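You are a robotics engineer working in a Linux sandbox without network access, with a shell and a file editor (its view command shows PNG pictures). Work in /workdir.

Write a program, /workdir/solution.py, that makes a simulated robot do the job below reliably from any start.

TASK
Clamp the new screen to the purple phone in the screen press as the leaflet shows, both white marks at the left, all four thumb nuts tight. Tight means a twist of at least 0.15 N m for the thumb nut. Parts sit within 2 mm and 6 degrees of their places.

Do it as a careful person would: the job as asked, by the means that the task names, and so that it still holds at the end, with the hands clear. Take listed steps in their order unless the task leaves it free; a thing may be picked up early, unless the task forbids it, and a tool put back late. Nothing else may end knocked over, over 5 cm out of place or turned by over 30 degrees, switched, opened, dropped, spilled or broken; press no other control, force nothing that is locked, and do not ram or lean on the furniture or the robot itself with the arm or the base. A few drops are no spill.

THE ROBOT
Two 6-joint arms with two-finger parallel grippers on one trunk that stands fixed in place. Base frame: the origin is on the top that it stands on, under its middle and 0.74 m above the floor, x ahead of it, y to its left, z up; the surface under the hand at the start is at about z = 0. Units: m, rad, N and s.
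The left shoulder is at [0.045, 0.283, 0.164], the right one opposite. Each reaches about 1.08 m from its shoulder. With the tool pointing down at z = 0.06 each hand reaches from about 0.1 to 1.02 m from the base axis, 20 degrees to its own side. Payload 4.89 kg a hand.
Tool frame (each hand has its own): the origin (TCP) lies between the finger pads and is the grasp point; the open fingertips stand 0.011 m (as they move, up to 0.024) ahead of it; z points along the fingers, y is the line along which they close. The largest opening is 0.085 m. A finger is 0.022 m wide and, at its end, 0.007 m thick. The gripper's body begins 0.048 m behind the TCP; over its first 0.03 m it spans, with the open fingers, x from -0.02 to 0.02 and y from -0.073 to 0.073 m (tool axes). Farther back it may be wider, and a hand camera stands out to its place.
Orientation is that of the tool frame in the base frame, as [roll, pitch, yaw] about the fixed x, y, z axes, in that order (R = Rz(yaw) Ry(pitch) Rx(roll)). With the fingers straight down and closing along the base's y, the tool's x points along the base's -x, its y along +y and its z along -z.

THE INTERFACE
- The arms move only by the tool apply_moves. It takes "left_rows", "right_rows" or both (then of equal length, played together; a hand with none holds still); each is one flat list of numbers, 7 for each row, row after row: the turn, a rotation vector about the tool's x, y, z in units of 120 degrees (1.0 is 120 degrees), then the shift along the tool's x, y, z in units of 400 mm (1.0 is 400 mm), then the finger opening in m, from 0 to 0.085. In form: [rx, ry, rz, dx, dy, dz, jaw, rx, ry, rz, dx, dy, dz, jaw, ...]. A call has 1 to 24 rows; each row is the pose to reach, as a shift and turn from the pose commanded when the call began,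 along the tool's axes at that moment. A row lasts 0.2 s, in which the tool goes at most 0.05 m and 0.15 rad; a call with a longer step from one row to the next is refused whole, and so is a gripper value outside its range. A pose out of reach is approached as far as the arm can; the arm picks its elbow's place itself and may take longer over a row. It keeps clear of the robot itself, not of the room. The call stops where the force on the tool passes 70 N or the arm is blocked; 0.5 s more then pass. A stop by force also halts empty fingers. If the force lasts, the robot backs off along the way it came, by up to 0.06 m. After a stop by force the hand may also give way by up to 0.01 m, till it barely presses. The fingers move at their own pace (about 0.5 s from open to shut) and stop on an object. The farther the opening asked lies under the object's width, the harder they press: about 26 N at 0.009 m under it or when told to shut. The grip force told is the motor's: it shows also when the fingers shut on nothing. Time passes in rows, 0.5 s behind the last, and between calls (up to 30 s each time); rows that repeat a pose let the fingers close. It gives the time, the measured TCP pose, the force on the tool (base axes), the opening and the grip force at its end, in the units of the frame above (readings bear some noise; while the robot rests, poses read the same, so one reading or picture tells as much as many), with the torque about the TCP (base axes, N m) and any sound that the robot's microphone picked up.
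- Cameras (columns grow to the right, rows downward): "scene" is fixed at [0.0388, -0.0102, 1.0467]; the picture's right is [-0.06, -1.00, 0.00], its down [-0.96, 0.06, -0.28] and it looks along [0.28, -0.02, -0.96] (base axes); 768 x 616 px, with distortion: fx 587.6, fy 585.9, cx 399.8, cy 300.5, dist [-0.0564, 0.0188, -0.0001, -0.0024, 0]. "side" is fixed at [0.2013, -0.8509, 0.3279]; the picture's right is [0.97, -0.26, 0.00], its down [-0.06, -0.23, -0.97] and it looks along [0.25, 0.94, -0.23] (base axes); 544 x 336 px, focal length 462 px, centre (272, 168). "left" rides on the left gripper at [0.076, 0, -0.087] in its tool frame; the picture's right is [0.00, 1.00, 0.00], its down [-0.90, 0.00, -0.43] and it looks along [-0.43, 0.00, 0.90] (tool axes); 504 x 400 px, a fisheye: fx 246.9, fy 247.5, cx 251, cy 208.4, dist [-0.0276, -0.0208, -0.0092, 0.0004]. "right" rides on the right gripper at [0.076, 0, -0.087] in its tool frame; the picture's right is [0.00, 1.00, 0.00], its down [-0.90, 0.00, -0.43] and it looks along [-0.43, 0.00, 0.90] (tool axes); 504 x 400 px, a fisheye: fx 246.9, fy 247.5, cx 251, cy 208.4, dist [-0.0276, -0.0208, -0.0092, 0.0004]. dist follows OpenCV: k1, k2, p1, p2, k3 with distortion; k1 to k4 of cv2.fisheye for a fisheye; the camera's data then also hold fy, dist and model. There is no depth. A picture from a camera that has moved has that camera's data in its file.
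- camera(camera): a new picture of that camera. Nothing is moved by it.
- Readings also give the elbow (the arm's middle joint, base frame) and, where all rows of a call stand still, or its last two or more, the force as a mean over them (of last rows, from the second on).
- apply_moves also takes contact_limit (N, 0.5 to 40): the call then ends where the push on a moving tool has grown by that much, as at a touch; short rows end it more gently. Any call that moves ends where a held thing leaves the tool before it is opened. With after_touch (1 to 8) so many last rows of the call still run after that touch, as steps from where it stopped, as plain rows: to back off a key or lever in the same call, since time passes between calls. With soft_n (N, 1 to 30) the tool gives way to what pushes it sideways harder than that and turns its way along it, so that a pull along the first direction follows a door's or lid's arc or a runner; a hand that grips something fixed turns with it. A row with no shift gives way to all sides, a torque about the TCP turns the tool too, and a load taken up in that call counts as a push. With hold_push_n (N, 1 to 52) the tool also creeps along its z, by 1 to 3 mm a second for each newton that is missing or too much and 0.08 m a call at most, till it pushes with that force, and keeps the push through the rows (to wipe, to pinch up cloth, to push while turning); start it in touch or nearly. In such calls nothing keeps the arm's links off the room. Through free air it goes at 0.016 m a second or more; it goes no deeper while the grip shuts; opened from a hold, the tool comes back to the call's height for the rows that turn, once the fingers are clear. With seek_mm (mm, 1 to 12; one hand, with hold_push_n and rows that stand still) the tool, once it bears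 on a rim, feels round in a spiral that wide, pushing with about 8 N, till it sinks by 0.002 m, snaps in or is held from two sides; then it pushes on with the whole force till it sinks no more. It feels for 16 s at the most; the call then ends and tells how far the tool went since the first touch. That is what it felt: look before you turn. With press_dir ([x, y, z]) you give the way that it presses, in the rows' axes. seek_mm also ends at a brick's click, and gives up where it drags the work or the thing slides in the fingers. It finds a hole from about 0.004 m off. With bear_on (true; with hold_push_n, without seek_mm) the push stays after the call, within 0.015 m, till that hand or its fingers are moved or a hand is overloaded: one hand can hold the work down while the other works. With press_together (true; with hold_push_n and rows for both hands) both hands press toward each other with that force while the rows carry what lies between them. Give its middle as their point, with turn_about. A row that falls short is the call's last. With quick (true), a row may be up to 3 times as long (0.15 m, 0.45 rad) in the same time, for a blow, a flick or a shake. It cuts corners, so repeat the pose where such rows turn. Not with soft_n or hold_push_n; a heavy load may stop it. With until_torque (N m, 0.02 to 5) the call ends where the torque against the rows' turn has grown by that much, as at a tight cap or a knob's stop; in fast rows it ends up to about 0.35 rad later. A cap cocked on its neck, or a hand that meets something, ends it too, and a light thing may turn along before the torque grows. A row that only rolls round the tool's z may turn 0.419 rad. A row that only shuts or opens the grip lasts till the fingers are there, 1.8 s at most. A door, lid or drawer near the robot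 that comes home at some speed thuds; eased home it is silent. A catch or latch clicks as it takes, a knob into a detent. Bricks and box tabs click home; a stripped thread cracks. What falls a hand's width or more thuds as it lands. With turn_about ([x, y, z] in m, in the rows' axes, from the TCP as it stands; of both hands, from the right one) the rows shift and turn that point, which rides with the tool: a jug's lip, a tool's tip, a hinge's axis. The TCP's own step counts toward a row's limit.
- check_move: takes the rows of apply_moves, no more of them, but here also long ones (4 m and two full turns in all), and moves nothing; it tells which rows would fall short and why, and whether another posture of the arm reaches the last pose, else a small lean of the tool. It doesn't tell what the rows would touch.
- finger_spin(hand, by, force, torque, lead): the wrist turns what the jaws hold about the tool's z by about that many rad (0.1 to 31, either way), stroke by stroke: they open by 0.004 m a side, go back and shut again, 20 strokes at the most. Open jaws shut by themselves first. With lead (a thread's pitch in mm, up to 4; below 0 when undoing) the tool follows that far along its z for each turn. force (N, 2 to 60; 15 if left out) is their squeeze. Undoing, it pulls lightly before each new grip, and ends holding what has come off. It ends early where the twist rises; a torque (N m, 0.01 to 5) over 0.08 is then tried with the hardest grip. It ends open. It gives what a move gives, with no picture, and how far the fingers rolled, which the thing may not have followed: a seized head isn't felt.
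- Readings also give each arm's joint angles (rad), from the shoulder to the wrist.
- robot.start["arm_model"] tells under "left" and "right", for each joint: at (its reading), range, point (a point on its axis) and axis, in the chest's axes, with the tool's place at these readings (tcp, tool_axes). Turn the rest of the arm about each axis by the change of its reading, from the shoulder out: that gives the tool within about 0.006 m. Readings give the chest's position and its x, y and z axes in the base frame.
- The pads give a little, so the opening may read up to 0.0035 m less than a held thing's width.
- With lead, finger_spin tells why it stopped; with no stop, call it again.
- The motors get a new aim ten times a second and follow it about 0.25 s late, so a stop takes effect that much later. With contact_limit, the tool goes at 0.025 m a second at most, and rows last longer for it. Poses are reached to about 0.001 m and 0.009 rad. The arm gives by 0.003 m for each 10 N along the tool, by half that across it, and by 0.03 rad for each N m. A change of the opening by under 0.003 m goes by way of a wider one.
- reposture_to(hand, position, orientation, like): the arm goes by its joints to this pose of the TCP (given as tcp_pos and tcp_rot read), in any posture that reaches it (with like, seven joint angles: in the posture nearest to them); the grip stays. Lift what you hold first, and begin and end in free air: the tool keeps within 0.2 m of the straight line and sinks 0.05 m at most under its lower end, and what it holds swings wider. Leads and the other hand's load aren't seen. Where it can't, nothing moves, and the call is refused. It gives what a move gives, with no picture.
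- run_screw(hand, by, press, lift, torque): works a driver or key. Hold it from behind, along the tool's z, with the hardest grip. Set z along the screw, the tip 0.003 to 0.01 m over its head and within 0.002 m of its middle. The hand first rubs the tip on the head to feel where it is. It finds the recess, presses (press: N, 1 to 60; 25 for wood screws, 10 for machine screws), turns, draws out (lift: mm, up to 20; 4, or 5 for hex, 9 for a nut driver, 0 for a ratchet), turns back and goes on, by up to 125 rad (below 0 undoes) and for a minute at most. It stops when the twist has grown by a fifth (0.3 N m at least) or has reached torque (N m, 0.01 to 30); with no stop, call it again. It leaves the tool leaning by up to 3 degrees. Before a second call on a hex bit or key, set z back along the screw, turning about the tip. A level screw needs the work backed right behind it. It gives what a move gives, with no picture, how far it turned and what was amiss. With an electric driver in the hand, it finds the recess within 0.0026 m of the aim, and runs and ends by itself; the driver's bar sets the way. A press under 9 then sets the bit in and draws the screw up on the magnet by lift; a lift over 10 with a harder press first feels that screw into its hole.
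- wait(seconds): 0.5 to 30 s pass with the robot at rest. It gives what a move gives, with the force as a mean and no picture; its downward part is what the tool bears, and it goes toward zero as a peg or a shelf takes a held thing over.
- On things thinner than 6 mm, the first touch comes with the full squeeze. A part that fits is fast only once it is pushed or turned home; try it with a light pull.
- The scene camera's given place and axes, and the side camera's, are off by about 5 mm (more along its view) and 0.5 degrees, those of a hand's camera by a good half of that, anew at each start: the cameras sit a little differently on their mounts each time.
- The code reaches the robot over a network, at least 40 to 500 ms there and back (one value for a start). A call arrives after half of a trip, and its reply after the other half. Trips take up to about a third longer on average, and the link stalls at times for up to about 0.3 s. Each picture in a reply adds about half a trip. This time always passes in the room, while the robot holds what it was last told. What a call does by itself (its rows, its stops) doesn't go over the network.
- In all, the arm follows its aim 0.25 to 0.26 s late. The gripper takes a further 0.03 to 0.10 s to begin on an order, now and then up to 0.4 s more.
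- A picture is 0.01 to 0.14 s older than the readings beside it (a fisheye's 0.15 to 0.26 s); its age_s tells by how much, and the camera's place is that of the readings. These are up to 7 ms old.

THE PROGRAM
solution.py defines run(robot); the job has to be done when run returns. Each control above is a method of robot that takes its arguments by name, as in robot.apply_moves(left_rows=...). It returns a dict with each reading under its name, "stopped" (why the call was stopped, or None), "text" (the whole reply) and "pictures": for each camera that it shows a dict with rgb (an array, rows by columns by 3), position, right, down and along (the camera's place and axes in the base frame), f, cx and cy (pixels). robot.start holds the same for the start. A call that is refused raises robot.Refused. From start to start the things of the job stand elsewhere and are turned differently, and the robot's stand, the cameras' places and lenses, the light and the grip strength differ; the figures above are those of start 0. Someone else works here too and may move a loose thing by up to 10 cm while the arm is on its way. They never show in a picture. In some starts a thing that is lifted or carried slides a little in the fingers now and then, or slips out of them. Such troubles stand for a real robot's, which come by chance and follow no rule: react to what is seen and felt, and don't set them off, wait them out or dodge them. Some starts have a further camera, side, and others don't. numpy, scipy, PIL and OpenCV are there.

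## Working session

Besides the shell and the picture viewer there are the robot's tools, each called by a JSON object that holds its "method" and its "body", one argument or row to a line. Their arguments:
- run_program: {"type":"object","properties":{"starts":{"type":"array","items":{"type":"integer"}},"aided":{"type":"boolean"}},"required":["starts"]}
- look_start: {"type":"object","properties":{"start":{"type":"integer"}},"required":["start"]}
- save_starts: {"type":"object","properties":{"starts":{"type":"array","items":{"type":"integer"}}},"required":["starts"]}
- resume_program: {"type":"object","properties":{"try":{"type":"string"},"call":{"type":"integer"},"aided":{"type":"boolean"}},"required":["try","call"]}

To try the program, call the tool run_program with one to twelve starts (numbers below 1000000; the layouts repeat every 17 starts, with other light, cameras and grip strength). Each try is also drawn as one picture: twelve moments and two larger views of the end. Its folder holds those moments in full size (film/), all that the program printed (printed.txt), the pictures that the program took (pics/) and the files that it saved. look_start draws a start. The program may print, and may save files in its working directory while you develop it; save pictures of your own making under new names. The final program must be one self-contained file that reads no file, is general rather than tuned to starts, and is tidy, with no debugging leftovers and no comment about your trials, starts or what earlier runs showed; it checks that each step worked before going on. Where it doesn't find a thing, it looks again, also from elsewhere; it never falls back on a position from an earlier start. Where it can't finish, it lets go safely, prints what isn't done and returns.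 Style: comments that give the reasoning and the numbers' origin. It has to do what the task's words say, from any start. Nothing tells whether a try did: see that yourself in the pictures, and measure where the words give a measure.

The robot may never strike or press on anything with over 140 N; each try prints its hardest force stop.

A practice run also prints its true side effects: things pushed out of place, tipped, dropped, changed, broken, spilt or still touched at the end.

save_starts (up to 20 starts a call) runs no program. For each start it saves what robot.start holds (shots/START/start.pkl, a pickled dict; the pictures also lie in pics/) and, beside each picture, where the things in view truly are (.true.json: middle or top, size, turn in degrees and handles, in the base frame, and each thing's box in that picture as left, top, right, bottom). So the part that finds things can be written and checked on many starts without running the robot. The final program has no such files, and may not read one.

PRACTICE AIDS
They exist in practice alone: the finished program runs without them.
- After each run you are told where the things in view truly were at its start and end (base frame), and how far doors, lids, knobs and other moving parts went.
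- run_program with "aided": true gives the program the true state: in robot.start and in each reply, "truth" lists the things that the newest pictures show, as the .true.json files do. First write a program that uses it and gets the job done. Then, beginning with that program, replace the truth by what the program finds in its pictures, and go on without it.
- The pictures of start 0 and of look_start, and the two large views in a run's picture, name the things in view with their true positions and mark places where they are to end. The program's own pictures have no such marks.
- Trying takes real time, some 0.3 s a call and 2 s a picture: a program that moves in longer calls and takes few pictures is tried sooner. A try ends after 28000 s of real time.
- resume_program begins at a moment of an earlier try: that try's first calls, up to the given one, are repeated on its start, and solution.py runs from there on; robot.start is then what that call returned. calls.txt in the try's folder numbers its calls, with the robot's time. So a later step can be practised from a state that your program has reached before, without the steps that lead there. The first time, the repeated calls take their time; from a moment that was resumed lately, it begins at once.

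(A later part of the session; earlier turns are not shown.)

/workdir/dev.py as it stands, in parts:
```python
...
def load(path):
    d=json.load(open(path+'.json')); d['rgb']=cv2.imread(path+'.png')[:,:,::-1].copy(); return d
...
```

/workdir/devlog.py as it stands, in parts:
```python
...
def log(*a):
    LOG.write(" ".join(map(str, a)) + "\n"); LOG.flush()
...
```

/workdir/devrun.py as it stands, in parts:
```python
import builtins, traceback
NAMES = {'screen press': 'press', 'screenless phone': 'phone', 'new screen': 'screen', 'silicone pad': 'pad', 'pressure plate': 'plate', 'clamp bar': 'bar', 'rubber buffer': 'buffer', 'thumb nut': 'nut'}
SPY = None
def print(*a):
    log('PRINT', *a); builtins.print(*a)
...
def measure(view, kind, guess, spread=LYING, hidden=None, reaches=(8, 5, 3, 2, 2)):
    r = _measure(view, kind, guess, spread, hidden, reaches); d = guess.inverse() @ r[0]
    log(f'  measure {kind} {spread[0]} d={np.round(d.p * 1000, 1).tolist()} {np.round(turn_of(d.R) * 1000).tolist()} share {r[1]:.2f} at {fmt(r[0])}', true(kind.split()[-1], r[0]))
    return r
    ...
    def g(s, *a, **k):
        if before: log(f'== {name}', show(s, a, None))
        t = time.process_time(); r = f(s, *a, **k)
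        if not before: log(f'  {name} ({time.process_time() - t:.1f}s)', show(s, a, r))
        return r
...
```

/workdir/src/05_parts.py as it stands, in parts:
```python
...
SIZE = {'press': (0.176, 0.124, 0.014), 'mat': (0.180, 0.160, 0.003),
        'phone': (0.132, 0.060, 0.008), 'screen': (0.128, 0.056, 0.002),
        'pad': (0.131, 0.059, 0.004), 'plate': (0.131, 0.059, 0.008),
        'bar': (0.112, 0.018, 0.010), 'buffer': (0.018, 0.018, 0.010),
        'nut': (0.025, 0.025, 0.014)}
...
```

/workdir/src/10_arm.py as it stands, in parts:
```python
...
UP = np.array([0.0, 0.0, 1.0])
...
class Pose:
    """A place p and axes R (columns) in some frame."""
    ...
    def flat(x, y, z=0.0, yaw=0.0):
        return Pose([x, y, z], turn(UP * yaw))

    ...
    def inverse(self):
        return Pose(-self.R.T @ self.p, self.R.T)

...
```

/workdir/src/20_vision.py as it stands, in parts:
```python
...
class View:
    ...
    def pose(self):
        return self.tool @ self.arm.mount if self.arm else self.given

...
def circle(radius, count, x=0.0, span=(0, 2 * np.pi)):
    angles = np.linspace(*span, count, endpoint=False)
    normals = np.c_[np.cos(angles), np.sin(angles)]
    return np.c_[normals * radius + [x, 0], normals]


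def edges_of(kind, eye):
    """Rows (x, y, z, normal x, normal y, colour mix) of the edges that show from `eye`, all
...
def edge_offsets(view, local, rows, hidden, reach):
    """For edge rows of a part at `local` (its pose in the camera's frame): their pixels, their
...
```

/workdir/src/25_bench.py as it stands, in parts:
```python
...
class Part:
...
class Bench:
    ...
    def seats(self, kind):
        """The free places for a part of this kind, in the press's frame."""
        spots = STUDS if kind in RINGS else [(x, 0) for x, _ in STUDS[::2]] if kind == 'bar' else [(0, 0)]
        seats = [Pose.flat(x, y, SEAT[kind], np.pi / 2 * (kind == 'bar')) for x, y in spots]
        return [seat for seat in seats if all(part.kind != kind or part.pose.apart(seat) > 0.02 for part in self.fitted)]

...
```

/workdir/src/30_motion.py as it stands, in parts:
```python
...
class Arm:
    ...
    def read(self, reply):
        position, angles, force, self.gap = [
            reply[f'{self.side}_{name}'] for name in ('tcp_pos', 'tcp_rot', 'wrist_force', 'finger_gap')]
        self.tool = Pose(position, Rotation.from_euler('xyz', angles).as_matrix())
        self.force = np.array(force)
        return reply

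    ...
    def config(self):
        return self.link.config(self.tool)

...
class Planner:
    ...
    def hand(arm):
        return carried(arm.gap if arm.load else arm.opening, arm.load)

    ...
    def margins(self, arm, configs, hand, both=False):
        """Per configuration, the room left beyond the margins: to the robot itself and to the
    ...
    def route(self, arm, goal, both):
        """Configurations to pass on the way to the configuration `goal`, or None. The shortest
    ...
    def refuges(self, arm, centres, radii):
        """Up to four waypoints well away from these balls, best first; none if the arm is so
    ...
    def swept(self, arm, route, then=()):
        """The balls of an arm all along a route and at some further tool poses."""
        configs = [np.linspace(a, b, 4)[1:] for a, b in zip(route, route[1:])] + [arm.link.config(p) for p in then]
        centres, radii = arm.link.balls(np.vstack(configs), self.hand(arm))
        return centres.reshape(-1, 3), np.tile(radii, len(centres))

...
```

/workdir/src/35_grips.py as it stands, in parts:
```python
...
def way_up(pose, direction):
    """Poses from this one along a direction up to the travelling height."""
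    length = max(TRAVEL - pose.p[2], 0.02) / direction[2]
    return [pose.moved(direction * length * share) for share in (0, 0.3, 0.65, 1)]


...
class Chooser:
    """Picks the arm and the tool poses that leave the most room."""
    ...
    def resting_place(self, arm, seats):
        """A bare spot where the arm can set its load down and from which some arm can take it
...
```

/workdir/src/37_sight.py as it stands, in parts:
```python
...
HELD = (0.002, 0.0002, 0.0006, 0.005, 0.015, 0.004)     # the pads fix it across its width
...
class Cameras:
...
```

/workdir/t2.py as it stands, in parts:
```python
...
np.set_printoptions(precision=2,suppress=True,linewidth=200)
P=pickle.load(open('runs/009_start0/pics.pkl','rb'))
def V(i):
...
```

```bash
cd /workdir; cat > cl.sh <<'E'
#!/bin/bash
sed -e "s/{'contact_limit': \([0-9]*\)}/cl\1/; s/{'seconds': 0.5}//; s/apply //; s/{\"[a-z]* joints allow[^}]*}//; s/stopped in row \([0-9]*\).*as was asked;.*/STOP\1/; s/n=0 //; s/, / /g; s/  */ /g" runs/$1*/log.txt
E
./cl.sh 014 | cut -c1-190 | sed -n '4,175p'
```

```text
#1 t=28.5 l n=10 p=[362.6 56.6 118.1] r=[3.138 0.0 2.355] F=[-0.5 0.1 0.1] T=[0.0 -0.02 0.01] gap=0.0853 0.2 
#2 t=29.6 wait l p=[363.0 56.9 118.3] r=[3.141 -0.002 2.356] F=[0.6 0.5 -0.7] T=[0.01 0.02 -0.01] gap=0.0853 0.0 
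#3 camera left pic 0
#4 t=33.8 l n=13 p=[364.2 54.5 121.5] r=[-3.142 0.002 -2.353] F=[-0.6 0.0 -0.1] T=[-0.01 0.01 -0.01] gap=0.0853 0.1 
#5 t=34.9 wait l p=[364.2 54.5 121.4] r=[3.142 0.002 -2.356] F=[0.3 0.4 0.0] T=[-0.02 0.03 0.0] gap=0.0853 0.1 
#6 camera left pic 1
#7 t=41.0 l n=22 p=[362.6 55.9 120.6] r=[3.14 0.005 1.16] F=[-0.3 -0.3 0.0] T=[0.02 0.03 -0.01] gap=0.0853 0.0 
#8 t=42.2 l n=3 p=[363.5 56.1 119.7] r=[-3.14 -0.002 0.787] F=[1.0 0.2 0.7] T=[-0.01 0.01 -0.01] gap=0.0853 0.0 
#9 t=43.2 wait l p=[363.5 56.1 119.7] r=[-3.14 -0.002 0.789] F=[-0.3 0.1 0.1] T=[-0.02 0.02 0.05] gap=0.0853 0.0 
#10 camera left pic 2
 CALIB left 3 share 0.93 [356.9 57.8 -0.0] 81.8 tilt 0.0 mount [ 0.9 2.8 -3. ] [-1.8 2.5 1.3] | true [0.1 0.2 0.0] yaw -98.0 tilt 0
 label -0.326
 label -0.151
 label -0.257
 notice (2.0s) nut[422 -67]0.97
 notice (2.2s) nut[422 -69]1.00
 notice (2.1s) nut[424 -68]0.99
== fit phone
 picking (0.1s) phone 0.56 left lean 0.00 direct True
#11 t=53.4 l n=8 p=[290.4 284.0 116.7] r=[3.141 -0.002 1.569] F=[0.0 -1.4 0.0] T=[0.02 0.0 -0.02] gap=0.0743 0.1 
#12 t=54.4 wait l p=[290.4 283.8 116.7] r=[3.141 0.0 1.569] F=[0.8 0.1 0.0] T=[0.01 0.0 0.0] gap=0.0743 0.0 
#13 camera left pic 3
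 notice (1.4s) buffer[151 258]1.00 phone[289 284]0.88 screen[376 284]0.68
 measure phone 0.01 d=[-1.2 -1.0 0.0] [0.0 -0.0 -2.0] share 1.00 at [287.5 285.6 12.0] -90.1 tilt 0.0 | true [0.5 -0.6 -0.0] yaw -90.0 tilt 0
 measure phone 0.01 d=[-1.9 -0.9 1.9] [3.0 17.0 -2.0] share 1.00 at [287.6 286.3 13.9] -90.1 tilt 1.0 | true [0.4 -1.3 -1.9] yaw -90.0 tilt 0
 picking (0.2s) phone 0.65 left lean 0.00 direct True
#14 t=57.0 l n=1 p=[288.9 287.1 114.6] r=[-3.141 0.001 1.569] F=[-0.2 0.4 0.5] T=[-0.01 0.02 0.0] gap=0.0743 0.1 
#15 t=58.1 l n=3 p=[287.7 285.8 64.9] r=[-3.141 0.0 1.569] F=[0.1 -0.8 -0.1] T=[0.04 -0.01 -0.02] gap=0.0743 0.2 
#16 t=59.5 l n=2 cl6 p=[286.1 284.3 44.3] r=[-3.141 0.0 1.569] F=[-0.9 0.3 -0.8] T=[-0.01 0.03 0.03] gap=0.0743 0.1 
#17 t=60.3 l n=1 p=[288.1 286.6 43.3] r=[-3.141 0.0 1.569] F=[-0.1 0.7 -0.1] T=[0.0 0.0 -0.03] gap=0.0743 0.0 
#18 t=61.0 l n=1 p=[288.4 286.3 44.5] r=[3.14 0.0 1.569] F=[1.0 -0.4 0.0] T=[-0.01 0.0 0.0] gap=0.0743 0.1 
#19 t=61.8 l n=1 p=[286.9 285.4 43.2] r=[-3.141 0.0 1.569] F=[-0.3 0.3 -0.5] T=[0.04 0.0 -0.04] gap=0.0743 0.0 
#20 t=62.5 l n=1 p=[288.2 285.5 44.3] r=[3.14 0.0 1.569] F=[-0.1 -0.2 0.0] T=[0.03 -0.02 0.0] gap=0.0743 0.1 
#21 t=63.7 l n=3 cl6 p=[287.8 285.7 31.7] r=[-3.141 0.0 1.569] F=[-0.3 0.2 -0.2] T=[-0.03 0.02 0.01] gap=0.0743 0.1 
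#22 t=64.4 l n=1 p=[287.6 285.4 32.8] r=[3.14 0.0 1.569] F=[-0.2 -0.6 -0.1] T=[0.0 0.01 0.0] gap=0.0743 0.2 
#23 t=66.1 l n=2 p=[287.5 285.4 32.8] r=[-3.141 0.0 1.569] F=[0.3 0.0 0.3] T=[-0.06 0.02 -0.01] gap=0.0601 25.2 
#24 t=67.2 l n=3 p=[287.9 284.3 45.0] r=[3.14 0.0 1.569] F=[-0.2 0.1 -0.7] T=[0.04 -0.01 0.02] gap=0.0601 25.7 
#25 t=68.6 l n=4 p=[285.2 285.8 114.4] r=[-3.138 0.002 1.569] F=[0.2 0.4 -0.9] T=[-0.02 0.01 0.0] gap=0.0601 25.6 
#26 t=71.0 l n=8 p=[361.0 59.4 117.2] r=[-3.138 0.0 1.433] F=[-0.2 0.7 -1.7] T=[-0.01 0.0 -0.01] gap=0.0601 25.7 
#27 t=72.5 l n=3 cl6 p=[356.6 56.9 91.3] r=[3.136 -0.002 1.424] F=[-0.3 0.6 -0.4] T=[0.0 0.0 0.0] gap=0.0601 25.8 
#28 t=73.6 wait l p=[356.6 56.9 91.5] r=[3.138 -0.002 1.424] F=[-0.2 -0.7 -0.2] T=[0.01 0.03 0.01] gap=0.0601 26.1 
#29 camera left pic 4
 measure phone 0.002 d=[0.1 0.1 0.2] [-0.0 9.0 -1.0] share 1.00 at [356.7 57.0 70.9] -98.5 tilt 0.6 | true [0.3 0.0 -0.9] yaw -98.0 tilt 0
 measure phone 0.008 d=[-0.1 0.1 0.5] [0.0 14.0 -1.0] share 1.00 at [356.8 57.2 71.2] -98.5 tilt 0.9 | true [0.2 -0.2 -1.2] yaw -98.0 tilt 0
 measure press 0.0015 d=[0.3 0.3 -0.0] [0.0 -0.0 3.0] share 0.87 at [357.2 57.4 -0.0] -98.0 tilt 0.0 | true [-0.2 0.6 0.0] yaw -98.0 tilt 0
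#30 t=75.7 l n=4 cl6 p=[355.8 57.1 59.5] r=[3.136 0.007 1.433] F=[-0.2 -0.1 -0.5] T=[0.02 0.01 0.01] gap=0.0601 25.4 
#31 t=76.7 wait l p=[355.8 57.1 59.6] r=[3.136 0.007 1.433] F=[-0.9 -0.3 -1.4] T=[-0.02 -0.01 0.02] gap=0.0601 25.3 
#32 camera left pic 5
 measure phone 0.002 d=[-0.1 0.0 0.1] [0.0 2.0 -0.0] share 1.00 at [356.0 57.1 39.1] -98.0 tilt 0.4 | true [0.0 -0.1 -1.1] yaw -98.0 tilt 0
 measure phone 0.008 d=[-0.2 0.0 0.3] [1.0 5.0 -1.0] share 1.00 at [356.0 57.2 39.3] -98.0 tilt 0.5 | true [0.0 -0.2 -1.3] yaw -98.0 tilt 0
 measure press 0.0015 d=[-0.1 0.1 -0.0] [0.0 -0.0 -3.0] share 0.81 at [357.3 57.5 -0.0] -98.2 tilt 0.0 | true [-0.3 0.5 0.0] yaw -98.0 tilt 0
#33 t=77.8 l n=1 cl6 p=[357.1 58.4 55.7] r=[-3.136 0.014 1.424] F=[-0.1 0.6 -1.7] T=[-0.05 0.03 -0.03] gap=0.0601 25.8 
#34 t=78.5 l n=1 p=[358.0 56.7 55.8] r=[-3.137 0.011 1.428] F=[-0.2 0.3 -1.7] T=[-0.01 0.03 0.01] gap=0.0601 26.0 
#35 t=79.2 l n=1 p=[357.0 57.7 54.9] r=[-3.137 0.012 1.428] F=[-0.1 0.3 -1.0] T=[0.03 -0.03 0.02] gap=0.0601 25.3 
#36 t=80.0 l n=1 p=[357.0 57.7 55.8] r=[-3.137 0.011 1.428] F=[0.5 0.0 -1.8] T=[-0.02 -0.01 -0.01] gap=0.0601 25.9 
#37 t=81.5 l n=4 cl9 p=[357.4 57.7 49.2] r=[-3.137 0.012 1.428] F=[-0.4 1.3 -1.3] T=[-0.02 0.0 -0.01] gap=0.0601 25.9 
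#38 t=82.9 l n=4 cl9 p=[357.4 57.6 43.5] r=[-3.137 0.011 1.428] F=[0.4 0.5 -1.1] T=[0.02 -0.03 0.01] gap=0.0601 25.5 
#39 t=84.2 l n=4 cl9 p=[357.5 57.8 36.4] r=[-3.137 0.012 1.43] F=[-0.7 0.1 -0.6] T=[-0.02 0.0 0.06] gap=0.0601 25.8 
#40 t=85.2 l n=2 cl9 p=[356.8 57.8 35.1] r=[-3.14 0.005 1.427] F=[0.3 -0.3 3.1] T=[0.2 -0.16 -0.02] gap=0.0601 25.4 
 lower (0.0s) 0.6 miss [-0.3 -0.5 0.6]
#41 t=86.3 l n=2 p=[356.9 58.0 33.6] r=[-3.135 0.009 1.426] F=[0.9 -0.4 0.2] T=[-0.01 -0.02 -0.01] gap=0.0743 0.0 
#42 t=87.7 l n=4 p=[356.4 57.4 46.0] r=[-3.135 0.009 1.428] F=[0.0 -0.3 0.3] T=[0.01 -0.01 0.0] gap=0.0743 0.0 
#43 t=89.0 l n=4 p=[357.5 58.3 114.6] r=[-3.135 0.01 1.426] F=[0.4 -1.1 0.3] T=[-0.04 -0.01 0.0] gap=0.0743 0.1 
#44 t=90.1 wait l p=[357.7 58.2 114.4] r=[-3.135 0.009 1.426] F=[-0.2 0.5 0.8] T=[0.0 -0.01 -0.01] gap=0.0743 0.1 
#45 camera left pic 6
 measure filled press 0.0015 d=[-0.1 -0.2 -0.0] [0.0 0.0 0.0] share 0.83 at [357.1 57.5 -0.0] -98.2 tilt 0.0 | true [-0.1 0.5 0.0] yaw -98.0 tilt 0
== fit screen
 picking (0.0s) screen 0.13 left lean 0.00 direct True
#46 t=92.4 l n=7 p=[374.3 283.3 114.7] r=[3.136 0.009 1.567] F=[0.2 0.0 -0.2] T=[-0.02 -0.02 -0.01] gap=0.0703 0.2 
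#47 t=93.4 wait l p=[374.3 283.4 114.4] r=[3.138 0.003 1.567] F=[0.6 -0.8 0.6] T=[0.01 -0.04 0.02] gap=0.0703 0.2 
#48 camera left pic 7
 notice (1.8s) screen[381 290]0.77
 measure screen 0.01 d=[5.0 1.6 -0.0] [-0.0 0.0 -1.0] share 0.99 at [382.3 284.5 12.0] -90.0 tilt 0.0 | true [-0.3 0.5 0.0] yaw -90.0 tilt 0
 measure screen 0.01 d=[5.1 1.7 -0.2] [-16.0 8.0 0.0] share 0.98 at [382.3 284.4 11.8] -90.0 tilt 1.0 | true [-0.3 0.6 0.2] yaw -90.0 tilt 0
 picking (0.0s) screen 0.13 left lean 0.00 direct True
#49 t=96.4 l n=1 p=[382.4 286.5 115.3] r=[-3.136 0.004 1.576] F=[0.8 -0.6 0.1] T=[0.01 0.0 -0.01] gap=0.0703 0.0 
#50 t=97.5 l n=3 p=[383.1 284.4 58.1] r=[3.14 -0.007 1.568] F=[0.4 0.6 -0.3] T=[0.01 0.0 -0.01] gap=0.0703 0.0 
#51 t=98.9 l n=2 cl6 p=[380.4 281.7 36.9] r=[3.14 0.002 1.567] F=[0.2 -0.3 -0.3] T=[0.0 -0.04 0.01] gap=0.0703 0.1 
#52 t=99.7 l n=1 p=[382.7 285.6 36.2] r=[3.14 0.004 1.567] F=[-0.2 -0.1 -0.3] T=[-0.01 -0.01 0.03] gap=0.0703 0.0 
#53 t=100.4 l n=1 p=[382.5 284.5 37.1] r=[3.14 0.002 1.567] F=[0.3 -0.7 0.5] T=[0.03 0.05 0.03] gap=0.0703 0.1 
#54 t=101.4 l n=2 cl6 p=[383.7 285.4 31.0] r=[3.14 0.004 1.567] F=[-0.2 0.3 0.4] T=[-0.05 -0.01 0.0] gap=0.0703 0.0 
#55 t=102.1 l n=1 p=[382.4 284.5 29.8] r=[3.14 0.002 1.567] F=[-0.5 -0.7 -0.5] T=[-0.01 0.0 0.03] gap=0.0703 0.1 
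#56 t=102.9 l n=1 p=[382.6 284.4 31.2] r=[3.14 0.002 1.567] F=[-0.2 0.4 -0.1] T=[0.01 -0.02 0.01] gap=0.0703 0.1 
#57 t=104.5 l n=2 p=[382.5 284.4 31.2] r=[-3.142 0.002 1.571] F=[0.7 0.3 0.4] T=[-0.02 0.04 0.02] gap=0.0559 26.2 
#58 t=105.7 l n=3 p=[381.6 285.6 42.8] r=[-3.142 0.002 1.571] F=[0.4 0.0 -0.5] T=[0.01 0.0 0.02] gap=0.0559 25.7 
#59 t=107.1 l n=4 p=[383.3 284.2 115.5] r=[-3.142 0.002 1.571] F=[-0.4 0.1 -0.4] T=[-0.02 0.0 -0.03] gap=0.0559 26.0 
#60 t=109.3 l n=7 p=[357.7 54.5 112.4] r=[-3.14 -0.004 1.431] F=[-0.4 0.6 0.3] T=[0.0 0.0 0.0] gap=0.0559 25.6 
#61 t=110.7 l n=3 cl6 p=[357.9 59.2 93.3] r=[-3.14 0.004 1.431] F=[-0.1 0.4 0.0] T=[0.01 0.03 -0.01] gap=0.0559 25.9 
#62 t=111.8 wait l p=[357.9 59.0 93.2] r=[-3.14 0.004 1.431] F=[-0.3 -0.2 0.1] T=[-0.03 -0.01 -0.01] gap=0.0559 26.4 
#63 camera left pic 8
 measure screen 0.002 d=[0.3 0.1 0.4] [0.0 1.0 -4.0] share 0.83 at [358.0 58.8 74.4] -98.2 tilt 0.2 | true [0.0 1.2 -0.4] yaw -98.0 tilt 0
 measure screen 0.008 d=[0.3 0.2 0.9] [1.0 6.0 -8.0] share 0.95 at [358.0 58.8 74.9] -98.5 tilt 0.1 | true [0.0 1.2 -0.9] yaw -98.0 tilt 0
 measure filled press 0.0015 d=[-0.0 -0.1 -0.0] [0.0 -0.0 1.0] share 0.94 at [357.0 57.6 -0.0] -98.1 tilt 0.0 | true [-0.0 0.4 0.0] yaw -98.0 tilt 0
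#64 t=113.9 l n=4 cl6 p=[355.2 58.0 59.2] r=[-3.14 0.004 1.431] F=[0.5 1.1 0.0] T=[-0.04 0.0 0.0] gap=0.0559 25.7 
#65 t=115.0 wait l p=[355.1 58.0 59.3] r=[-3.14 0.004 1.431] F=[0.4 0.4 -0.5] T=[-0.02 0.03 -0.01] gap=0.0559 25.7 
#66 camera left pic 9
 measure screen 0.002 d=[0.3 0.0 0.3] [0.0 2.0 -2.0] share 0.79 at [355.1 57.5 40.7] -98.4 tilt 0.1 | true [-0.1 1.5 -0.7] yaw -98.0 tilt 0
 measure screen 0.008 d=[0.3 0.1 0.5] [-0.0 5.0 -4.0] share 0.80 at [355.2 57.5 41.0] -98.5 tilt 0.1 | true [-0.2 1.5 -1.0] yaw -98.0 tilt 0
 measure filled press 0.0015 d=[0.1 -0.1 -0.0] [0.0 -0.0 1.0] share 0.78 at [356.9 57.4 -0.0] -98.1 tilt 0.0 | true [0.1 0.6 0.0] yaw -98.0 tilt 0
#67 t=116.0 l n=1 cl6 p=[357.2 57.9 53.3] r=[-3.14 0.004 1.431] F=[0.4 0.6 0.0] T=[-0.03 0.02 0.0] gap=0.0559 26.0 
#68 t=117.5 l n=4 cl4 p=[357.6 58.5 47.8] r=[-3.14 0.004 1.431] F=[0.3 0.6 -0.6] T=[0.0 -0.01 0.0] gap=0.0559 26.1 
#69 t=119.0 l n=4 cl4 p=[356.7 58.7 42.1] r=[-3.14 0.004 1.431] F=[-0.8 1.6 0.2] T=[-0.01 -0.02 -0.01] gap=0.0559 26.4 STOP4
 lower (0.0s) 2.5 miss [-0.7 -0.3 2.5]
#70 t=121.5 l n=5 cl6 p=[355.7 56.5 90.4] r=[3.141 -0.003 1.431] F=[-0.2 0.0 0.3] T=[0.06 -0.01 0.02] gap=0.0559 25.6 
#71 t=122.6 wait l p=[355.6 56.4 90.2] r=[3.141 -0.003 1.431] F=[0.1 -0.3 -0.5] T=[-0.02 0.04 -0.01] gap=0.0559 26.1 
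#72 camera left pic 10
 measure screen 0.002 d=[-0.4 0.0 0.2] [0.0 2.0 -1.0] share 0.91 at [355.8 56.4 71.8] -98.5 tilt 0.4 | true [0.2 0.6 -0.8] yaw -98.0 tilt 0
 measure screen 0.008 d=[-0.4 0.0 0.3] [-0.0 2.0 -2.0] share 0.91 at [355.8 56.4 71.9] -98.5 tilt 0.5 | true [0.2 0.6 -0.9] yaw -98.0 tilt 0
 measure filled press 0.0015 d=[0.2 0.2 -0.0] [0.0 -0.0 -1.0] share 0.94 at [357.1 57.3 -0.0] -98.2 tilt 0.0 | true [-0.1 0.7 0.0] yaw -98.0 tilt 0
#73 t=124.7 l n=4 cl6 p=[357.9 59.0 59.2] r=[3.135 0.004 1.44] F=[0.7 0.1 -0.6] T=[-0.01 -0.03 0.01] gap=0.0559 25.7 
#74 t=125.7 wait l p=[357.8 58.8 59.0] r=[3.135 0.004 1.44] F=[0.2 -0.1 -0.5] T=[-0.02 0.0 0.0] gap=0.0559 26.0 
#75 camera left pic 11
 measure screen 0.002 d=[0.1 -0.0 0.1] [-0.0 -0.0 -1.0] share 0.88 at [358.0 58.6 40.7] -98.0 tilt 0.4 | true [-0.0 1.4 -0.7] yaw -98.0 tilt 1
 measure screen 0.008 d=[0.1 -0.1 0.4] [0.0 -7.0 -3.0] share 0.88 at [357.9 58.6 41.0] -98.1 tilt 0.6 | true [0.1 1.4 -1.0] yaw -98.0 tilt 1
 measure filled press 0.0015 d=[0.1 -0.2 0.0] [0.0 0.0 0.0] share 0.88 at [356.9 57.2 -0.0] -98.2 tilt 0.0 | true [0.1 0.8 0.0] yaw -98.0 tilt 0
#76 t=126.8 l n=1 cl6 p=[356.2 57.4 53.2] r=[-3.14 0.004 1.44] F=[-0.2 0.3 -0.4] T=[-0.02 0.02 0.04] gap=0.0559 25.4 
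#77 t=127.6 l n=1 p=[357.2 56.3 53.2] r=[-3.14 0.004 1.44] F=[-0.2 -0.6 -0.2] T=[0.01 -0.01 0.01] gap=0.0559 25.6 
#78 t=128.3 l n=1 p=[356.4 57.6 51.9] r=[-3.14 0.004 1.44] F=[0.2 0.3 -0.1] T=[0.0 0.0 0.01] gap=0.0559 25.3 
#79 t=129.1 l n=1 p=[356.3 57.6 53.4] r=[-3.14 0.004 1.44] F=[-0.5 0.9 -1.1] T=[0.0 0.03 0.03] gap=0.0559 25.5 
#80 t=129.8 l n=1 p=[357.4 56.6 54.0] r=[-3.14 0.006 1.44] F=[-0.1 -0.8 -0.7] T=[-0.01 0.01 0.0] gap=0.0559 26.5 
#81 t=131.2 l n=4 cl4 p=[356.2 57.8 48.9] r=[-3.14 0.006 1.44] F=[0.1 0.1 -0.4] T=[-0.04 -0.02 0.05] gap=0.0559 25.5 
#82 t=132.6 l n=4 cl4 p=[357.0 56.7 42.9] r=[-3.14 0.004 1.44] F=[0.4 -0.5 0.0] T=[0.0 0.01 -0.02] gap=0.0559 25.7 
#83 t=133.6 l n=3 cl4 p=[357.6 56.7 42.1] r=[-3.14 0.004 1.44] F=[-0.2 0.4 0.3] T=[0.01 0.02 -0.03] gap=0.0559 26.0 STOP3
 lower (0.0s) 2.8 miss [0.6 0.9 2.8]
#84 t=136.1 l n=5 cl6 p=[356.6 58.9 90.1] r=[-3.14 0.004 1.44] F=[-0.5 -0.8 -0.4] T=[-0.03 0.02 0.01] gap=0.0559 25.3 
#85 t=137.2 wait l p=[356.7 58.9 89.9] r=[-3.14 0.004 1.44] F=[-0.5 0.4 0.1] T=[0.01 0.0 -0.01] gap=0.0559 25.5 
#86 camera left pic 12
 measure screen 0.002 d=[-0.0 0.0 0.0] [0.0 2.0 0.0] share 0.94 at [356.8 58.7 71.6] -98.0 tilt 0.1 | true [0.2 0.3 -0.6] yaw -98.0 tilt 0
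 measure screen 0.008 d=[-0.0 -0.0 -0.1] [2.0 4.0 -0.0] share 0.95 at [356.8 58.7 71.5] -98.0 tilt 0.3 | true [0.2 0.3 -0.5] yaw -98.0 tilt 0
 measure filled press 0.0015 d=[-0.4 -0.3 -0.0] [0.0 -0.0 -4.0] share 0.91 at [356.7 57.7 -0.0] -98.4 tilt 0.0 | true [0.3 0.3 0.0] yaw -98.0 tilt 0
#87 t=139.3 l n=4 cl6 p=[355.9 57.9 59.2] r=[3.141 0.005 1.431] F=[0.3 0.1 0.8] T=[-0.07 0.01 0.03] gap=0.0559 25.7 
#88 t=140.3 wait l p=[355.8 58.0 59.2] r=[-3.14 0.003 1.431] F=[-0.6 0.3 -1.3] T=[0.01 0.01 0.0] gap=0.0559 26.1 
#89 camera left pic 13
 measure screen 0.002 d=[0.2 -0.0 0.1] [0.0 -3.0 -0.0] share 0.91 at [355.8 57.6 41.0] -98.5 tilt 0.1 | true [0.2 1.4 -1.0] yaw -98.0 tilt 0
 measure screen 0.008 d=[0.3 -0.1 0.4] [1.0 -12.0 -2.0] share 0.91 at [355.8 57.6 41.3] -98.6 tilt 0.5 | true [0.2 1.4 -1.3] yaw -98.0 tilt 0
 measure filled press 0.0015 d=[0.4 0.2 -0.0] [-0.0 -0.0 3.0] share 0.86 at [356.8 57.3 -0.0] -98.2 tilt 0.0 | true [0.2 0.7 0.0] yaw -98.0 tilt 0
#90 t=141.3 l n=1 cl6 p=[357.6 57.0 52.8] r=[-3.14 0.003 1.431] F=[0.3 0.0 0.2] T=[-0.01 -0.03 0.0] gap=0.0559 26.0 
#91 t=142.1 l n=1 p=[357.5 57.0 52.4] r=[-3.14 0.003 1.431] F=[0.5 0.4 -1.1] T=[0.02 -0.03 -0.02] gap=0.0559 25.5 
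#92 t=142.8 l n=1 p=[356.4 57.8 53.6] r=[-3.14 0.005 1.431] F=[0.3 0.2 -1.1] T=[0.01 0.0 -0.02] gap=0.0559 25.6 
#93 t=143.6 l n=1 p=[356.2 57.0 52.3] r=[-3.14 0.003 1.431] F=[0.0 0.0 -1.5] T=[0.04 0.0 0.02] gap=0.0559 26.0 
#94 t=144.4 l n=1 p=[356.4 58.1 53.4] r=[-3.14 0.005 1.431] F=[-0.3 -0.5 -0.4] T=[0.0 -0.02 0.0] gap=0.0559 25.7 
#95 t=145.7 l n=4 cl4 p=[358.5 56.5 48.2] r=[-3.14 0.003 1.431] F=[0.8 -0.1 -0.2] T=[-0.01 -0.03 0.0] gap=0.0559 25.5 
#96 t=147.3 l n=4 cl4 p=[356.3 57.8 42.2] r=[-3.14 0.005 1.431] F=[-0.2 -0.2 0.2] T=[0.01 -0.01 -0.03] gap=0.0559 25.7 STOP4
 lower (0.0s) 3.0 miss [-0.1 -0.5 3.0]
PRINT Trouble: the screen doesn't go into its place
== recover 
#97 t=148.5 l n=3 p=[354.8 58.9 54.1] r=[-3.14 0.003 1.431] F=[-0.1 0.1 0.1] T=[-0.02 0.02 -0.05] gap=0.0559 26.0 
#98 t=150.0 l n=4 p=[355.6 58.7 115.3] r=[-3.14 0.01 1.431] F=[1.7 0.1 -1.0] T=[-0.05 0.02 0.01] gap=0.0559 25.4 
== set_down 
 picking (0.0s) screen 1.21 left lean 0.00 direct True
 picking (0.0s) screen 0.43 right lean 0.00 direct True
PRINT Trouble: no clear way for the left arm
== recover 
== set_down 
 picking (0.0s) screen 1.21 left lean 0.00 direct True
 picking (0.0s) screen 0.43 right lean 0.00 direct True
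PRINT Trouble: no clear way for the left arm
== recover 
== set_down 
 picking (0.0s) screen 1.21 left lean 0.00 direct True
 picking (0.1s) screen 0.43 right lean 0.00 direct True
PRINT Trouble: no clear way for the left arm
== recover 
== set_down 
 picking (0.0s) screen 1.21 left lean 0.00 direct True
 picking (0.0s) screen 0.43 right lean 0.00 direct True
PRINT Trouble: no clear way for the left arm
== recover 
== set_down 
 picking (0.0s) screen 1.21 left lean 0.00 direct True
 picking (0.0s) screen 0.43 right lean 0.00 direct True
PRINT Trouble: no clear way for the left arm
```

```bash
cd /workdir; cat > rp.py <<'E'
# replay helpers: views of a run's pictures with its calibrated mounts
import pickle, sys, time, json, glob
exec(''.join(open(f).read() for f in sorted(glob.glob('/workdir/src/*.py'))))
np.set_printoptions(precision=2,suppress=True,linewidth=200)
NAMES={'screen press':'press','screenless phone':'phone','new screen':'screen','silicone pad':'pad','pressure plate':'plate','clamp bar':'bar','rubber buffer':'buffer','thumb nut':'nut'}
class R: pass
class Run:
    def __init__(s,name):
        d=glob.glob(f'/workdir/runs/{name}*')[0]; s.P=pickle.load(open(d+'/pics.pkl','rb')); s.M=pickle.load(open(d+'/mounts.pkl','rb'))
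    def view(s,i):
        n,name,o,c,t=s.P[i]; r=R(); r.start=dict(o,pictures={}); s.arms=[Arm(r,h) for h in ('left','right')]
        for a in s.arms:
            if a.side in s.M: a.mount=Pose(*s.M[a.side])
        return Cameras(r,s.arms).view(name,c)
    def true(s,i,kind,near=None):
        c=[t for t in s.P[i][4] if NAMES.get(t['name'])==kind]
        if near is not None: c.sort(key=lambda t:np.hypot(*(t['centre'][:2]-np.array(near[:2]))))
        t=c[0]; return Pose.flat(*t['centre'][:2],0 if kind=='press' else t['centre'][2]-SIZE[kind][2]/2,np.radians(t['yaw']+90*(kind=='bar')))
def draw(v,kind,pose,sc=4,half=None):
    im=v.rgb[:,:,::-1].copy(); im=255*(im/255)**0.7; im[v.hidden>0]=im[v.hidden>0]*0.8+[40,0,0]; im=cv2.resize(np.uint8(np.clip(im,0,255)),None,fx=sc,fy=sc,interpolation=cv2.INTER_CUBIC)
    local=v.pose.inverse()@pose; rows=edges_of(kind,local.inverse().p); sp,ac,off,sh=edge_offsets(v,local,rows,None,2)
    for s,o,h in zip(sp,off,sh):
        if h: cv2.circle(im,tuple(np.int32((s+0.5)*sc)),1,(0,255,0) if abs(o)<1 else (0,0,255),-1)
    if half:
        c=np.int32((sp.min(0)+sp.max(0))/2*sc); im=cv2.copyMakeBorder(im,half[1],half[1],half[0],half[0],0); im=im[c[1]:c[1]+2*half[1],c[0]:c[0]+2*half[0]]
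    return im
def sheet(ims,cols):
    while len(ims)%cols: ims.append(ims[0]*0)
    cv2.imwrite('/workdir/tmp/a.png',np.vstack([np.hstack(ims[k:k+cols]) for k in range(0,len(ims),cols)]))
E
cat > t3.py <<'E'
from rp import *
r=Run('014'); ims=[]
for i in (7,8,9):
    v=r.view(i); g=r.true(i,'screen'); p,sh,d=measure(v,'screen',g,HELD); print(i,(p.p-g.p)*1000,sh,d*1000); ims.append(draw(v,'screen',g,3,(270,400)))
sheet(ims,3)
# planner
v=r.view(13); L,Rr=r.arms; L.tool=Pose([.3556,.0587,.1153],L.tool.R); L.load=Part('screen',L.tool.inverse()@Pose.flat(.3556,.0587,.097,np.radians(-98)))
b=Bench(Pose([.342,.051,0]),Pose.flat(.519,.012)); b.press=r.true(13,'press'); pl=Planner(b,r.arms); ch=Chooser(b,pl)
spot=ch.resting_place(L,[b.press@s for s in b.seats('screen')]); print(spot.p,spot.yaw)
way=way_up(spot@L.load.pose.inverse(),UP); goal=L.link.config(way[-1]); print(goal,L.config,pl.margins(L,goal,pl.hand(L)),pl.margins(L,goal,pl.hand(L),True))
print(pl.route(L,goal,False)); print(pl.route(L,goal,True))
rt=pl.route(L,goal,False)
if rt is not None:
    need=pl.swept(L,rt,way); print(pl.refuges(Rr,*need)); print([pl.route(Rr,s,True) for s in pl.refuges(Rr,*need)])
E
export OMP_NUM_THREADS=1; timeout 200 python3 t3.py
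```

```text
7 [ 0.15 -0.55 -0.09] 0.9895833333333334 [0.19 0.12 0.47 4.94 8.12 2.78]
8 [-0.05 -1.21  0.39] 0.835820895522388 [0.17 0.11 0.39 4.95 9.87 2.52]
9 [-0.06 -1.61  0.15] 0.7272727272727273 [ 0.18  0.11  0.41  4.96 10.17  2.46]
[0.19 0.05 0.  ] -1.710422666954443
[ 0.88  0.27  0.19 -0.    1.57 -0.83] [ 0.59  0.35  0.19  0.    1.57 -1.12] (array([0.06]), array([0.13])) (array([0.06]), array([0.13]))
[array([ 0.59,  0.35,  0.19,  0.  ,  1.57, -1.12]), array([ 0.88,  0.27,  0.19, -0.  ,  1.57, -0.83])]
[array([ 0.59,  0.35,  0.19,  0.  ,  1.57, -1.12]), array([ 0.88,  0.27,  0.19, -0.  ,  1.57, -0.83])]
[]
[]
```

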